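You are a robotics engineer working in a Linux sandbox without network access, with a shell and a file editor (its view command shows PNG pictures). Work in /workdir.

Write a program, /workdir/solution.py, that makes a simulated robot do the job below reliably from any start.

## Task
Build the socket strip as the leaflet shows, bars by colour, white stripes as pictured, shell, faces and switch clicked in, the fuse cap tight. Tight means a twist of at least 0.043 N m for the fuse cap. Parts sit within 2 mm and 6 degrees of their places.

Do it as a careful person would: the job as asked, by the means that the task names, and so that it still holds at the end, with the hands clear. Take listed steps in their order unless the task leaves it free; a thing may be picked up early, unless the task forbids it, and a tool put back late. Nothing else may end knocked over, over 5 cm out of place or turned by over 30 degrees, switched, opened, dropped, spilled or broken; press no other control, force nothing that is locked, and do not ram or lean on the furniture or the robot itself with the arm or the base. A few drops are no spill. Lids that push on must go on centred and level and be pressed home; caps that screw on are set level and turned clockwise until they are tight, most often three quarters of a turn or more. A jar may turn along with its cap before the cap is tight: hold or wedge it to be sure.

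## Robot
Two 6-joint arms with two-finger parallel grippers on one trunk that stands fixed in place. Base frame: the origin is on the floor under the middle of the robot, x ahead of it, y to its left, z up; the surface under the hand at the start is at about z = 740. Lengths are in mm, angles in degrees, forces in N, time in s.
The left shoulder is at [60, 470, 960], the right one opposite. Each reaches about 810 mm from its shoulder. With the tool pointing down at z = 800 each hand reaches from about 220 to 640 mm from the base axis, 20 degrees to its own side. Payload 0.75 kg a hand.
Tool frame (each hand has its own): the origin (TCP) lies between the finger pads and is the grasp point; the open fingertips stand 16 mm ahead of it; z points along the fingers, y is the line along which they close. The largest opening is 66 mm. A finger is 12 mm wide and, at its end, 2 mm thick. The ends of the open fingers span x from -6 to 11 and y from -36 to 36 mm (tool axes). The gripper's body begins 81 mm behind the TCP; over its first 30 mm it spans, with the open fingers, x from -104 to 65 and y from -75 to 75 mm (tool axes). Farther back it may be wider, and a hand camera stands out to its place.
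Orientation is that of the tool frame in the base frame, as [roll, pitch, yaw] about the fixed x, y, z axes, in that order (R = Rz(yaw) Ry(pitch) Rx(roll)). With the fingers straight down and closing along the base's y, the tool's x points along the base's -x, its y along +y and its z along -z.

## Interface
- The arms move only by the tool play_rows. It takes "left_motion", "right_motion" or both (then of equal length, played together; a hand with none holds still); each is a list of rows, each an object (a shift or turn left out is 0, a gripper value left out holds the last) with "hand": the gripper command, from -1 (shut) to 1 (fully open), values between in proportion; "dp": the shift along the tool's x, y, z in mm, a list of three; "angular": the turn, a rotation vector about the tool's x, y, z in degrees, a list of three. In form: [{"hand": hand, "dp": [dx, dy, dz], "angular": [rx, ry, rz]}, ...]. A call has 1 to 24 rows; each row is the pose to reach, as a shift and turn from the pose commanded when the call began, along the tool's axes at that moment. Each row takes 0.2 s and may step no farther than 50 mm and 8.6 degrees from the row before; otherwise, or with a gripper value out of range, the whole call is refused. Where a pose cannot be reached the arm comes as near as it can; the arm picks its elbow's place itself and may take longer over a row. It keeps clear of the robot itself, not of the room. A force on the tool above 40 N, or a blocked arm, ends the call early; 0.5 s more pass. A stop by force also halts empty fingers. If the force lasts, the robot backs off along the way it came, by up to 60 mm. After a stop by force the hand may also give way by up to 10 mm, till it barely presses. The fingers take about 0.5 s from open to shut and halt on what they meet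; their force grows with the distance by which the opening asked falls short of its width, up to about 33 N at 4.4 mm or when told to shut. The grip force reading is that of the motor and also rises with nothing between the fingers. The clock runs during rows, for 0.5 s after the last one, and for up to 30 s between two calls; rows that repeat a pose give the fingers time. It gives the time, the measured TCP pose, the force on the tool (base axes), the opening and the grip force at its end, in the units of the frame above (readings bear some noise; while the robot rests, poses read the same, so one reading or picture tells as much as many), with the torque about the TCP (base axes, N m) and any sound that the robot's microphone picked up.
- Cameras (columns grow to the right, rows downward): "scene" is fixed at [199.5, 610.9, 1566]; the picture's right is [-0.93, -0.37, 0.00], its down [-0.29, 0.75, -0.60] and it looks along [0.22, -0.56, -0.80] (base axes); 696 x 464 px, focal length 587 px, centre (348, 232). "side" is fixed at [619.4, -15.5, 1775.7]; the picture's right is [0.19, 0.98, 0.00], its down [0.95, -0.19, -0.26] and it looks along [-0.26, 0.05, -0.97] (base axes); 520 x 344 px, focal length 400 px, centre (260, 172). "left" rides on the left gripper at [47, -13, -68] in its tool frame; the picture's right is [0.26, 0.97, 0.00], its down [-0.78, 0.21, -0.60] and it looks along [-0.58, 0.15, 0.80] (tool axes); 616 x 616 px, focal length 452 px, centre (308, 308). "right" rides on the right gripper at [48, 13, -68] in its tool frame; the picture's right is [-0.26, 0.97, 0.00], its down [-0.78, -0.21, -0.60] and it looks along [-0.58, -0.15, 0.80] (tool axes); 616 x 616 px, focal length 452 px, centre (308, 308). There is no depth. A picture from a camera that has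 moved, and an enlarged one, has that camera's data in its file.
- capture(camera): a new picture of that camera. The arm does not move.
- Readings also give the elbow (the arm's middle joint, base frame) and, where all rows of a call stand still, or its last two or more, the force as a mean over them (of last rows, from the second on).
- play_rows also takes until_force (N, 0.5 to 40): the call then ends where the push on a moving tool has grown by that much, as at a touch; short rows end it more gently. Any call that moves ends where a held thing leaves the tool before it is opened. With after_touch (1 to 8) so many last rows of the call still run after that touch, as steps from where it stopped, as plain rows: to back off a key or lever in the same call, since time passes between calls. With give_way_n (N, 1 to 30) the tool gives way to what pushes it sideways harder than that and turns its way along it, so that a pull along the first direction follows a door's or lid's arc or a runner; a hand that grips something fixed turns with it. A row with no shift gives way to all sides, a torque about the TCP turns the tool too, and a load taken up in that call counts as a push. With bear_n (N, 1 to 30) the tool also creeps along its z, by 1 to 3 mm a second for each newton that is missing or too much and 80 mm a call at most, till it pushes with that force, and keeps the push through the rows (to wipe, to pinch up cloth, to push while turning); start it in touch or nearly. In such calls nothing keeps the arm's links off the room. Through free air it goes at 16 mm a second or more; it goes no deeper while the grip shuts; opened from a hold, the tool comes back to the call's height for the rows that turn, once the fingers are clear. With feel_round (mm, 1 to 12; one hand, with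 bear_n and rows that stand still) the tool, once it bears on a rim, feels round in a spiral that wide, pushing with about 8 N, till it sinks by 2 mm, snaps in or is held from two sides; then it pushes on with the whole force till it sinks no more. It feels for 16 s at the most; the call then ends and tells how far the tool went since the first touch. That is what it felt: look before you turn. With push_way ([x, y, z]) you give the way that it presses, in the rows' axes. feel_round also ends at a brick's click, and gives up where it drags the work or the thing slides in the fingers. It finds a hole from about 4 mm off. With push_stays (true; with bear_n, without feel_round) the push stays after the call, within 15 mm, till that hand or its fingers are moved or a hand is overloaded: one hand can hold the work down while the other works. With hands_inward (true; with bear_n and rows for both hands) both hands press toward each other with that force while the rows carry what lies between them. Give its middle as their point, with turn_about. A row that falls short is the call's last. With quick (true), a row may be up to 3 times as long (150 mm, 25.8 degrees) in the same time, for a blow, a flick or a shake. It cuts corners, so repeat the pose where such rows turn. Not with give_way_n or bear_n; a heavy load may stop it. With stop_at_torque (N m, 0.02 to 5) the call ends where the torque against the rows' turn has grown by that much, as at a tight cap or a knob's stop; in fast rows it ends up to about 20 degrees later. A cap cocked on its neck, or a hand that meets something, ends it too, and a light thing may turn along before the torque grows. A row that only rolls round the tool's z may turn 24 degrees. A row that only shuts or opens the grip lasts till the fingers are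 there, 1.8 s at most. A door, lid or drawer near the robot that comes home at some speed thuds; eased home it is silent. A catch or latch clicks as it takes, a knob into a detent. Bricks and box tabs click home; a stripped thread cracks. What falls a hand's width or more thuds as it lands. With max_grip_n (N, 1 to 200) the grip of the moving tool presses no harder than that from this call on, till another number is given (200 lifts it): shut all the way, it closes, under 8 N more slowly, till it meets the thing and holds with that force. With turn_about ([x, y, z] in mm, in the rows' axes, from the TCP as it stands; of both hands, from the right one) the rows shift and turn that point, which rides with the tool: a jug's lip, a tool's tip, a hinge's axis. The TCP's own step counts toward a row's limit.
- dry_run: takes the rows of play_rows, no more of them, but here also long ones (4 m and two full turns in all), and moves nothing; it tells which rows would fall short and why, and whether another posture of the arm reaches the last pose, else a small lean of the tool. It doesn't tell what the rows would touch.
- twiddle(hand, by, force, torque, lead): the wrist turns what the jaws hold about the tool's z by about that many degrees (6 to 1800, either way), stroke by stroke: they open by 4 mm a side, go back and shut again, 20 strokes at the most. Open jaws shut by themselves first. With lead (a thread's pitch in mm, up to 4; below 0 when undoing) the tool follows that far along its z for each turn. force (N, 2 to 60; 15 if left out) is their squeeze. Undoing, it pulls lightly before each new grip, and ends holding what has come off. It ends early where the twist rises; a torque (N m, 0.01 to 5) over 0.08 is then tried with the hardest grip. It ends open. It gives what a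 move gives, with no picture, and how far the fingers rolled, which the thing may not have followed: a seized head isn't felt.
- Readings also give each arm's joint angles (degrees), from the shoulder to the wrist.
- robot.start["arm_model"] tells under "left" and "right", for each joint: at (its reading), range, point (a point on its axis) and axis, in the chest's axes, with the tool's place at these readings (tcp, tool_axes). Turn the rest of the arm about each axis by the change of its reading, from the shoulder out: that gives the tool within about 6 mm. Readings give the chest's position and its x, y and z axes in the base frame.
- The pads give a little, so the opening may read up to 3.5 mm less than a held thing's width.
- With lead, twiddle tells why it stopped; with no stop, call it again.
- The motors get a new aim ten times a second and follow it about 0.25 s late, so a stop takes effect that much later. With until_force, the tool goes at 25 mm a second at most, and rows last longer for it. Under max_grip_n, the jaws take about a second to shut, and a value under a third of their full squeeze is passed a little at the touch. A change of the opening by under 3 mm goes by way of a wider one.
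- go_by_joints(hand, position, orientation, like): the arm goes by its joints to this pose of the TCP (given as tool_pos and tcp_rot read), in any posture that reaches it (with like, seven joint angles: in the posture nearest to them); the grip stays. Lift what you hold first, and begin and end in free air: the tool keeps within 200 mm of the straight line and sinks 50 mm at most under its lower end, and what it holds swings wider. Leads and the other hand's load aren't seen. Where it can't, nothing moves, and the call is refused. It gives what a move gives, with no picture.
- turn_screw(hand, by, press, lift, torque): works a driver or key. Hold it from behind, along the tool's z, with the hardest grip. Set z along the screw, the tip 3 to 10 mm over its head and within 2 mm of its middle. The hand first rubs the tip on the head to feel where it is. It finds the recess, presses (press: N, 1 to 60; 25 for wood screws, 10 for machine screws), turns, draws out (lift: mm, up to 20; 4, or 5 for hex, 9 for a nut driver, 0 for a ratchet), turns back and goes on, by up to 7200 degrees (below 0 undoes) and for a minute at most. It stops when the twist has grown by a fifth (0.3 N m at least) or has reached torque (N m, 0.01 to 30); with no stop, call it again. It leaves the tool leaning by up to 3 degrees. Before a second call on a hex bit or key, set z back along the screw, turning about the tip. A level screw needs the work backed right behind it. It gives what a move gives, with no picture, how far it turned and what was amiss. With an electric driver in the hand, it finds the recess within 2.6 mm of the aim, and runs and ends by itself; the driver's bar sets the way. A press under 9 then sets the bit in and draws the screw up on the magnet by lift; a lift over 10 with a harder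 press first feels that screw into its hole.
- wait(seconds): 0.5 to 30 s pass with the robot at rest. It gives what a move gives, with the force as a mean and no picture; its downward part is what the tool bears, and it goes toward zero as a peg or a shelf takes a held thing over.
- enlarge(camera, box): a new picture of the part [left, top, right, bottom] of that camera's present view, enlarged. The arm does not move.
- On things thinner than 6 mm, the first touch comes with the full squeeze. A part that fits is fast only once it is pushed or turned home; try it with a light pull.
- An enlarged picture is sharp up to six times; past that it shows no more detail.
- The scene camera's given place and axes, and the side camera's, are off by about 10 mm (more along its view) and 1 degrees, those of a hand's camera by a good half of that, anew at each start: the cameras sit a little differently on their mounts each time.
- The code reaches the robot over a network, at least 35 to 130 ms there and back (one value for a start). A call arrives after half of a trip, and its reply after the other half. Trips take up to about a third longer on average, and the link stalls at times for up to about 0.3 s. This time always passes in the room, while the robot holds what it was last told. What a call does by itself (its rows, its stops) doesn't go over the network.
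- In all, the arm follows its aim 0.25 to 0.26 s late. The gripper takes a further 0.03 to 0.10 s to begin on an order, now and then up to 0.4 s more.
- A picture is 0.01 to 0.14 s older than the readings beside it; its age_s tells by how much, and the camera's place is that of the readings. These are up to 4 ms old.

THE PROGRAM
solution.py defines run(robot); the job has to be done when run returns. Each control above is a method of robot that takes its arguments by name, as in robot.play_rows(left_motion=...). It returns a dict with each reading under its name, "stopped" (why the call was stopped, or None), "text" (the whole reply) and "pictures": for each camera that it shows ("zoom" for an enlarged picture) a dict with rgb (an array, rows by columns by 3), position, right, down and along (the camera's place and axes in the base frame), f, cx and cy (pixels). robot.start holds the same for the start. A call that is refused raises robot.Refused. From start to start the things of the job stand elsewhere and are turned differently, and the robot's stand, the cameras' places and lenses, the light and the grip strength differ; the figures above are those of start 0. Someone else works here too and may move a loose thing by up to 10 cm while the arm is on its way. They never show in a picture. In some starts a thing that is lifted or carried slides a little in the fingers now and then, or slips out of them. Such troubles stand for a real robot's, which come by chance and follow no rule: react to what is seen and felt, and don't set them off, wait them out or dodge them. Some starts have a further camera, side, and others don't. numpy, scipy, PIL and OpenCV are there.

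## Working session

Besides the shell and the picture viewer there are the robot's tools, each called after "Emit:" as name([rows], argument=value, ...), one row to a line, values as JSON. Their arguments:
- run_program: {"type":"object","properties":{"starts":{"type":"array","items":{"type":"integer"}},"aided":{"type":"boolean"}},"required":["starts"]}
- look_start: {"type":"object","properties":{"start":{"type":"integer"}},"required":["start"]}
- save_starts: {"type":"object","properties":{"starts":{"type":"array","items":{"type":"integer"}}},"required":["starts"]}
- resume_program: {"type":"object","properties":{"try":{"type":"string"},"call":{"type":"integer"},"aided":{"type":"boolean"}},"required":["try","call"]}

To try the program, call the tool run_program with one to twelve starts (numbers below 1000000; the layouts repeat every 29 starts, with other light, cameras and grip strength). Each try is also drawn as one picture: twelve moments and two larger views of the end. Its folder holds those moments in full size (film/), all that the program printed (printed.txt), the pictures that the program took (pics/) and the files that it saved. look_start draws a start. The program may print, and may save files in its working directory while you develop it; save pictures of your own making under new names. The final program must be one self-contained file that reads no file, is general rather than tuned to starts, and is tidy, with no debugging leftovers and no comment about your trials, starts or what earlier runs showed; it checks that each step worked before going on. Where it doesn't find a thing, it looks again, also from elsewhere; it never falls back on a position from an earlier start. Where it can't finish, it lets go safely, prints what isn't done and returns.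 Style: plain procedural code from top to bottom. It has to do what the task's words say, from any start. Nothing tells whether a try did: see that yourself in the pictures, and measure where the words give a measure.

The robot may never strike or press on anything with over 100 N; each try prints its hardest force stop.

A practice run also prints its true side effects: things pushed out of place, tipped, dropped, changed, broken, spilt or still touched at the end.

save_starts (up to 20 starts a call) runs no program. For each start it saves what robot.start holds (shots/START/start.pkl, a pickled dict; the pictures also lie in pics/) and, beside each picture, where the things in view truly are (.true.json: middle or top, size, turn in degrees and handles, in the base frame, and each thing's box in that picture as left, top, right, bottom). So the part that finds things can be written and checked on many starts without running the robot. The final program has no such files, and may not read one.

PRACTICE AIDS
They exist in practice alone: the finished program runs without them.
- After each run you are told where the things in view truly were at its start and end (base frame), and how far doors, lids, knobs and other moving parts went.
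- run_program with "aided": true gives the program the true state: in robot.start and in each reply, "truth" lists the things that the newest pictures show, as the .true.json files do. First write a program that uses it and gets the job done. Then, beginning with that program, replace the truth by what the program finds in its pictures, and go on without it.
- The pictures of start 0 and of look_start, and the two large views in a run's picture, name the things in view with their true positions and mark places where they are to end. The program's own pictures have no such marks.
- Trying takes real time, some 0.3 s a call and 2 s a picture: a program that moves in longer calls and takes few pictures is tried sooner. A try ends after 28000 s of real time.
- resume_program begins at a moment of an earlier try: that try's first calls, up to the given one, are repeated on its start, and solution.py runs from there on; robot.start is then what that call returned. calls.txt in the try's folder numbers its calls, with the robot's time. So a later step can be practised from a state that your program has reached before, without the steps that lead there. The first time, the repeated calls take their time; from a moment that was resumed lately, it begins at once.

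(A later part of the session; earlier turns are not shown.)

Emit:
run_program(starts=[212,213,214,215,216,217])

```text
start 212: the program ran to its end; ended at 1661 s after 886 calls; force stops 0; side effects: none; picture: runs/061_start212/film.png
truly, at the start (base frame, mm): lower shell middle [459.0, 70.0, 762.0], turned -90.0 degrees; brown contact bar middle [309.0, 287.0, 764.0], turned -90.0 degrees; green contact bar middle [344.0, 287.0, 764.0], turned -90.0 degrees; blue contact bar middle [379.0, 287.0, 764.0], turned -90.0 degrees; power inlet middle [535.0, 182.0, 763.0], turned 34.0 degrees; fuse holder middle [301.0, 149.0, 773.0], turned -42.0 degrees; ceramic fuse middle [307.0, -100.0, 769.0], turned -90.0 degrees; safety shutter middle [276.0, -362.0, 749.0], turned 129.0 degrees; safety shutter middle [280.0, 54.0, 757.0], turned 167.0 degrees; safety shutter middle [258.0, -180.0, 752.0], turned -11.0 degrees; upper shell middle [364.0, 70.0, 762.0], turned -90.0 degrees; switch button middle [631.0, -39.0, 752.0], turned -86.0 degrees; fuse cap middle [284.0, -262.0, 747.0], turned -156.0 degrees; socket face middle [449.0, -110.0, 758.0], turned -90.0 degrees; socket face middle [477.0, -192.0, 758.0], turned -34.0 degrees; socket face middle [557.0, -170.0, 758.0], turned 104.0 degrees
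truly, at the end (base frame, mm): lower shell middle [380.0, -97.0, 762.0], turned -90.0 degrees; brown contact bar middle [365.0, -141.0, 765.0], turned -90.0 degrees; green contact bar middle [380.0, -142.0, 765.0], turned -90.0 degrees; blue contact bar middle [393.0, -141.0, 765.0], turned -90.0 degrees; power inlet middle [380.0, 23.0, 766.0], turned -90.0 degrees; fuse holder middle [380.0, -15.0, 776.0], turned -4.0 degrees; ceramic fuse middle [380.0, -15.0, 793.0], turned 178.0 degrees; safety shutter middle [380.0, -141.0, 788.0], turned 90.0 degrees; safety shutter middle [380.0, -192.0, 788.0], turned 90.0 degrees; safety shutter middle [379.0, -92.0, 788.0], turned -90.0 degrees; upper shell middle [380.0, -97.0, 780.0], turned -90.0 degrees; switch button middle [380.0, -45.0, 792.0], turned -102.0 degrees; fuse cap middle [380.0, -15.0, 807.0], turned -86.0 degrees; socket face middle [380.0, -142.0, 793.0], turned -90.0 degrees; socket face middle [379.0, -192.0, 793.0], turned -90.0 degrees; socket face middle [380.0, -92.0, 793.0], turned -90.0 degrees
Trying again: the shutter 3 is not home
The socket strip is built.

start 213: the program ran to its end; ended at 1669 s after 928 calls; force stops 0; side effects: none; picture: runs/061_start213/film.png
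truly, at the start (base frame, mm): lower shell middle [582.0, 54.0, 762.0], turned -65.0 degrees; brown contact bar middle [359.0, 237.0, 764.0], turned -90.0 degrees; green contact bar middle [394.0, 237.0, 764.0], turned -90.0 degrees; blue contact bar middle [429.0, 237.0, 764.0], turned -90.0 degrees; power inlet middle [599.0, 242.0, 763.0], turned 130.0 degrees; fuse holder middle [493.0, 311.0, 773.0], turned 129.0 degrees; ceramic fuse middle [357.0, -150.0, 769.0], turned -90.0 degrees; safety shutter middle [360.0, -101.0, 757.0], turned -139.0 degrees; safety shutter middle [460.0, -247.0, 757.0], turned 32.0 degrees; safety shutter middle [635.0, -109.0, 757.0], turned 78.0 degrees; upper shell middle [414.0, 20.0, 762.0], turned -90.0 degrees; switch button middle [542.0, -226.0, 763.0], turned -150.0 degrees; fuse cap middle [391.0, -272.0, 758.0], turned 71.0 degrees; socket face middle [568.0, -124.0, 758.0], turned -158.0 degrees; socket face middle [594.0, -315.0, 753.0], turned 67.0 degrees; socket face middle [648.0, -196.0, 756.0], turned -4.0 degrees
truly, at the end (base frame, mm): lower shell middle [421.0, -48.0, 762.0], turned -66.0 degrees; brown contact bar middle [426.0, -94.0, 765.0], turned 114.0 degrees; green contact bar middle [439.0, -89.0, 765.0], turned 114.0 degrees; blue contact bar middle [452.0, -82.0, 765.0], turned 114.0 degrees; power inlet middle [371.0, 60.0, 766.0], turned -66.0 degrees; fuse holder middle [387.0, 28.0, 776.0], turned 114.0 degrees; ceramic fuse middle [387.0, 28.0, 793.0], turned 54.0 degrees; safety shutter middle [460.0, -134.0, 788.0], turned 115.0 degrees; safety shutter middle [440.0, -88.0, 788.0], turned 114.0 degrees; safety shutter middle [419.0, -43.0, 788.0], turned 114.0 degrees; upper shell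 middle [421.0, -48.0, 780.0], turned -66.0 degrees; switch button middle [399.0, 0.0, 792.0], turned 150.0 degrees; fuse cap middle [387.0, 28.0, 807.0], turned 100.0 degrees; socket face middle [419.0, -43.0, 793.0], turned -66.0 degrees; socket face middle [439.0, -89.0, 793.0], turned -66.0 degrees; socket face middle [460.0, -134.0, 793.0], turned -66.0 degrees
Trying again: the brown bar slipped from the fingers
The socket strip is built.

start 214: the program ran to its end; ended at 1635 s after 942 calls; force stops 0; side effects: none; picture: runs/061_start214/film.png
truly, at the start (base frame, mm): lower shell middle [509.0, 70.0, 762.0], turned -90.0 degrees; brown contact bar middle [359.0, 287.0, 764.0], turned -90.0 degrees; green contact bar middle [394.0, 287.0, 764.0], turned -90.0 degrees; blue contact bar middle [429.0, 287.0, 764.0], turned -90.0 degrees; power inlet middle [605.0, 80.0, 763.0], turned -20.0 degrees; fuse holder middle [591.0, 267.0, 773.0], turned 58.0 degrees; ceramic fuse middle [357.0, -100.0, 769.0], turned -90.0 degrees; safety shutter middle [306.0, -17.0, 752.0], turned 149.0 degrees; safety shutter middle [594.0, -214.0, 757.0], turned -78.0 degrees; safety shutter middle [567.0, -2.0, 757.0], turned -40.0 degrees; upper shell middle [414.0, 70.0, 762.0], turned -90.0 degrees; switch button middle [551.0, -190.0, 763.0], turned -48.0 degrees; fuse cap middle [382.0, -270.0, 747.0], turned -37.0 degrees; socket face middle [480.0, -110.0, 758.0], turned -120.0 degrees; socket face middle [521.0, -307.0, 749.0], turned 41.0 degrees; socket face middle [650.0, -164.0, 755.0], turned 38.0 degrees
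truly, at the end (base frame, mm): lower shell middle [389.0, 50.0, 762.0], turned -75.0 degrees; brown contact bar middle [388.0, 3.0, 765.0], turned 105.0 degrees; green contact bar middle [401.0, 6.0, 765.0], turned 105.0 degrees; blue contact bar middle [415.0, 10.0, 765.0], turned -75.0 degrees; power inlet middle [359.0, 165.0, 766.0], turned -75.0 degrees; fuse holder middle [368.0, 129.0, 776.0], turned 101.0 degrees; ceramic fuse middle [368.0, 130.0, 793.0], turned -14.0 degrees; safety shutter middle [413.0, -42.0, 788.0], turned 105.0 degrees; safety shutter middle [401.0, 7.0, 788.0], turned -75.0 degrees; safety shutter middle [389.0, 55.0, 788.0], turned -75.0 degrees; upper shell middle [389.0, 50.0, 780.0], turned -75.0 degrees; switch button middle [376.0, 100.0, 792.0], turned 40.0 degrees; fuse cap middle [368.0, 129.0, 807.0], turned -107.0 degrees; socket face middle [388.0, 55.0, 793.0], turned -75.0 degrees; socket face middle [414.0, -42.0, 793.0], turned -75.0 degrees; socket face middle [401.0, 7.0, 793.0], turned -75.0 degrees
Trying again: the lower slipped from the fingers
Trying again: the shutter 1 is not home
The socket strip is built.

start 215: the program ran to its end; ended at 1612 s after 895 calls; force stops 0; side effects: none; picture: runs/061_start215/film.png
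truly, at the start (base frame, mm): lower shell middle [509.0, 70.0, 762.0], turned -90.0 degrees; brown contact bar middle [359.0, 287.0, 764.0], turned -90.0 degrees; green contact bar middle [394.0, 287.0, 764.0], turned -90.0 degrees; blue contact bar middle [429.0, 287.0, 764.0], turned -90.0 degrees; power inlet middle [591.0, 335.0, 763.0], turned 116.0 degrees; fuse holder middle [345.0, 150.0, 773.0], turned 162.0 degrees; ceramic fuse middle [357.0, -100.0, 769.0], turned -90.0 degrees; safety shutter middle [322.0, -83.0, 757.0], turned 54.0 degrees; safety shutter middle [462.0, -261.0, 746.0], turned 103.0 degrees; safety shutter middle [341.0, -210.0, 757.0], turned -3.0 degrees; upper shell middle [414.0, 70.0, 762.0], turned -90.0 degrees; switch button middle [545.0, -112.0, 763.0], turned -45.0 degrees; fuse cap middle [293.0, -171.0, 747.0], turned 118.0 degrees; socket face middle [451.0, -131.0, 758.0], turned -13.0 degrees; socket face middle [528.0, -182.0, 758.0], turned -157.0 degrees; socket face middle [616.0, -155.0, 758.0], turned -71.0 degrees
truly, at the end (base frame, mm): lower shell middle [389.0, 40.0, 762.0], turned -75.0 degrees; green contact bar middle [400.0, -4.0, 765.0], turned -75.0 degrees; blue contact bar middle [414.0, 0.0, 765.0], turned -75.0 degrees; power inlet middle [359.0, 155.0, 766.0], turned -76.0 degrees; fuse holder middle [368.0, 120.0, 776.0], turned -79.0 degrees; ceramic fuse middle [367.0, 120.0, 793.0], turned 95.0 degrees; safety shutter middle [400.0, -3.0, 788.0], turned -75.0 degrees; safety shutter middle [412.0, -52.0, 788.0], turned 105.0 degrees; upper shell middle [389.0, 40.0, 780.0], turned -75.0 degrees; switch button middle [376.0, 90.0, 792.0], turned 41.0 degrees; fuse cap middle [368.0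, 120.0, 807.0], turned -163.0 degrees; socket face middle [412.0, -52.0, 793.0], turned -76.0 degrees; socket face middle [400.0, -3.0, 793.0], turned -76.0 degrees; socket face middle [387.0, 45.0, 793.0], turned -75.0 degrees; card tray left front ear middle [350.0, -400.0, 741.0], turned to 0.0 degrees (shut 90.0, open 0.0); card tray left outer wall middle [449.0, -393.0, 741.0], turned to 0.0 degrees (shut 90.0, open 0.0)
truly, parts that move: card tray left front ear turns from 90 (shut) to 0 (open) degrees: 0 at the start, 0 to 0 on the way, 0 at the end; card tray left outer wall turns from 90 (shut) to 0 (open) degrees: 0 at the start, 0 to 0 on the way, 0 at the end
Trying again: the fingers did not close on the shutter 1
Trying again: the shutter 1 is not home
The socket strip is built.

start 216: the program ran to its end; ended at 1982 s after 1092 calls; force stops 0; side effects: none; picture: runs/061_start216/film.png
truly, at the start (base frame, mm): lower shell middle [509.0, 70.0, 762.0], turned -90.0 degrees; brown contact bar middle [359.0, 287.0, 764.0], turned -90.0 degrees; green contact bar middle [394.0, 287.0, 764.0], turned -90.0 degrees; blue contact bar middle [429.0, 287.0, 764.0], turned -90.0 degrees; power inlet middle [581.0, 181.0, 763.0], turned 83.0 degrees; fuse holder middle [620.0, 140.0, 773.0], turned -141.0 degrees; ceramic fuse middle [357.0, -100.0, 769.0], turned -90.0 degrees; safety shutter middle [650.0, -205.0, 752.0], turned -7.0 degrees; safety shutter middle [597.0, -204.0, 757.0], turned 64.0 degrees; safety shutter middle [400.0, -103.0, 757.0], turned 163.0 degrees; upper shell middle [414.0, 70.0, 762.0], turned -90.0 degrees; switch button middle [302.0, -96.0, 751.0], turned -87.0 degrees; fuse cap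 middle [303.0, -218.0, 747.0], turned 113.0 degrees; socket face middle [499.0, -110.0, 758.0], turned -90.0 degrees; socket face middle [548.0, -334.0, 749.0], turned -50.0 degrees; socket face middle [584.0, -152.0, 758.0], turned -90.0 degrees
truly, at the end (base frame, mm): lower shell middle [431.0, 39.0, 762.0], turned -137.0 degrees; green contact bar middle [398.0, 8.0, 765.0], turned 43.0 degrees; blue contact bar middle [409.0, -2.0, 765.0], turned 43.0 degrees; power inlet middle [519.0, 120.0, 766.0], turned -137.0 degrees; fuse holder middle [492.0, 95.0, 776.0], turned 40.0 degrees; ceramic fuse middle [491.0, 95.0, 793.0], turned -119.0 degrees; safety shutter middle [362.0, -26.0, 788.0], turned -137.0 degrees; safety shutter middle [435.0, 42.0, 788.0], turned -137.0 degrees; safety shutter middle [399.0, 9.0, 788.0], turned 43.0 degrees; upper shell middle [431.0, 39.0, 780.0], turned -137.0 degrees; switch button middle [470.0, 75.0, 792.0], turned 162.0 degrees; fuse cap middle [492.0, 95.0, 807.0], turned -28.0 degrees; socket face middle [435.0, 43.0, 793.0], turned -137.0 degrees; socket face middle [362.0, -25.0, 793.0], turned -137.0 degrees; socket face middle [398.0, 9.0, 793.0], turned -137.0 degrees; card tray left front ear middle [379.0, -438.0, 742.0], turned to 0.0 degrees (shut 90.0, open 0.0)
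truly, parts that move: card tray left front ear turns from 90 (shut) to 0 (open) degrees: -0 at the start, -0 to -0 on the way, 0 at the end
Trying again: the shutter 2 is not home
Trying again: the shutter 2 is not home
Trying again: the switch is not where it was
The socket strip is built.

start 217: the program ran to its end; ended at 1242 s after 728 calls; force stops 0; side effects: none; picture: runs/061_start217/film.png
truly, at the start (base frame, mm): lower shell middle [509.0, -30.0, 762.0], turned -90.0 degrees; brown contact bar middle [359.0, 187.0, 764.0], turned -90.0 degrees; green contact bar middle [394.0, 187.0, 764.0], turned -90.0 degrees; blue contact bar middle [429.0, 187.0, 764.0], turned -90.0 degrees; power inlet middle [323.0, -46.0, 763.0], turned 139.0 degrees; fuse holder middle [483.0, 218.0, 773.0], turned -59.0 degrees; ceramic fuse middle [357.0, -200.0, 769.0], turned -90.0 degrees; safety shutter middle [336.0, 45.0, 757.0], turned -150.0 degrees; safety shutter middle [453.0, -252.0, 757.0], turned 83.0 degrees; safety shutter middle [292.0, -99.0, 746.0], turned -112.0 degrees; upper shell middle [414.0, -30.0, 762.0], turned -90.0 degrees; switch button middle [370.0, -383.0, 752.0], turned 43.0 degrees; fuse cap middle [357.0, -315.0, 758.0], turned 90.0 degrees; socket face middle [603.0, -154.0, 758.0], turned -156.0 degrees; socket face middle [580.0, -342.0, 758.0], turned -13.0 degrees; socket face middle [631.0, -240.0, 758.0], turned -58.0 degrees
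truly, at the end (base frame, mm): lower shell middle [441.0, -118.0, 762.0], turned -47.0 degrees; brown contact bar middle [462.0, -161.0, 765.0], turned -47.0 degrees; green contact bar middle [472.0, -151.0, 765.0], turned 133.0 degrees; blue contact bar middle [481.0, -143.0, 765.0], turned -47.0 degrees; power inlet middle [360.0, -31.0, 766.0], turned -47.0 degrees; fuse holder middle [385.0, -58.0, 776.0], turned -140.0 degrees; ceramic fuse middle [385.0, -59.0, 793.0], turned -34.0 degrees; safety shutter middle [438.0, -115.0, 788.0], turned 133.0 degrees; safety shutter middle [472.0, -151.0, 788.0], turned 133.0 degrees; safety shutter middle [505.0, -187.0, 788.0], turned 133.0 degrees; upper shell middle [441.0, -118.0, 780.0], turned -47.0 degrees; switch button middle [405.0, -80.0, 792.0], turned 117.0 degrees; fuse cap middle [385.0, -58.0, 807.0], turned 114.0 degrees; socket face middle [437.0, -115.0, 793.0], turned -47.0 degrees; socket face middle [506.0, -187.0, 793.0], turned -47.0 degrees; socket face middle [471.0, -151.0, 793.0], turned -47.0 degrees
Trying again: the upper is not where it was
The socket strip is built.
```

```bash
cd /workdir; cmp solution.py final3.py && echo same; for d in runs/061_* runs/060_* runs/047_* runs/048_* runs/045_*; do echo $d $(stat -c %y $d/solution.py | cut -c12-19) $(stat -c %y $d/calls.txt | cut -c12-19) $(stat -c %w $d | cut -c12-19) $(stat -c %y $d/pics/003_left.png 2>/dev/null| cut -c12-19); done; python - <<'E'
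import cv2,numpy as np
ims=[cv2.imread(f'runs/061_start{s}/film.png')[600:1000,20:620][100:340,150:450] for s in range(212,218)]
cv2.imwrite('v/a.png',cv2.resize(np.vstack([np.hstack(ims[:3]),np.hstack(ims[3:])]),None,fx=1.6,fy=1.6))
E
```

```text
same
runs/061_start212 17:31:16 00:00:00 17:31:16 00:00:00
runs/061_start213 17:30:46 00:00:00 17:30:46 00:00:00
runs/061_start214 17:30:46 00:00:00 17:30:46 00:00:00
runs/061_start215 17:30:46 00:00:00 17:30:46 00:00:00
runs/061_start216 17:31:19 00:00:00 17:31:19 00:00:00
runs/061_start217 17:30:43 00:00:00 17:30:43 00:00:00
runs/060_start206 16:40:52 00:00:00 16:40:52 00:00:00
runs/060_start207 16:41:21 00:00:00 16:41:21 00:00:00
runs/060_start208 16:40:48 00:00:00 16:40:48 00:00:00
runs/060_start209 16:40:49 00:00:00 16:40:49 00:00:00
runs/060_start210 16:40:52 00:00:00 16:40:52 00:00:00
runs/060_start211 16:41:19 00:00:00 16:41:19 00:00:00
runs/047_start34 09:28:50 00:00:00 09:28:50 00:00:00
runs/047_start50 09:28:49 00:00:00 09:28:49 00:00:00
runs/048_start37 11:37:29 00:00:00 11:37:29 00:00:00
runs/048_start46 11:37:28 00:00:00 11:37:28 00:00:00
runs/048_start53 11:37:29 00:00:00 11:37:29 00:00:00
runs/048_start63 11:37:30 00:00:00 11:37:30 00:00:00
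runs/045_start33 08:28:27 00:00:00 08:28:27 00:00:00
runs/045_start39 08:28:26 00:00:00 08:28:26 00:00:00
runs/045_start45 08:28:27 00:00:00 08:28:27 00:00:00
runs/045_start54 08:28:27 00:00:00 08:28:27 00:00:00
```

View /workdir/v/a.png

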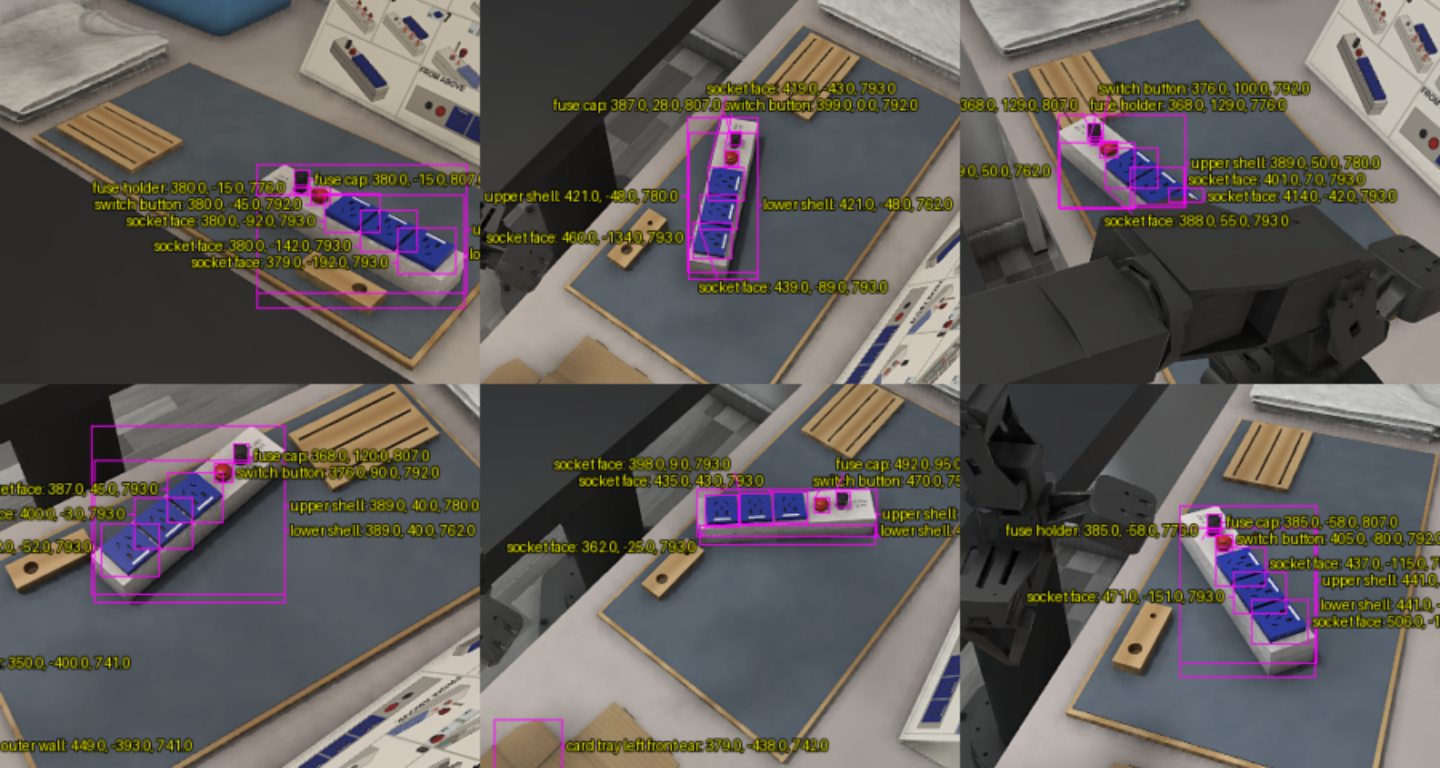

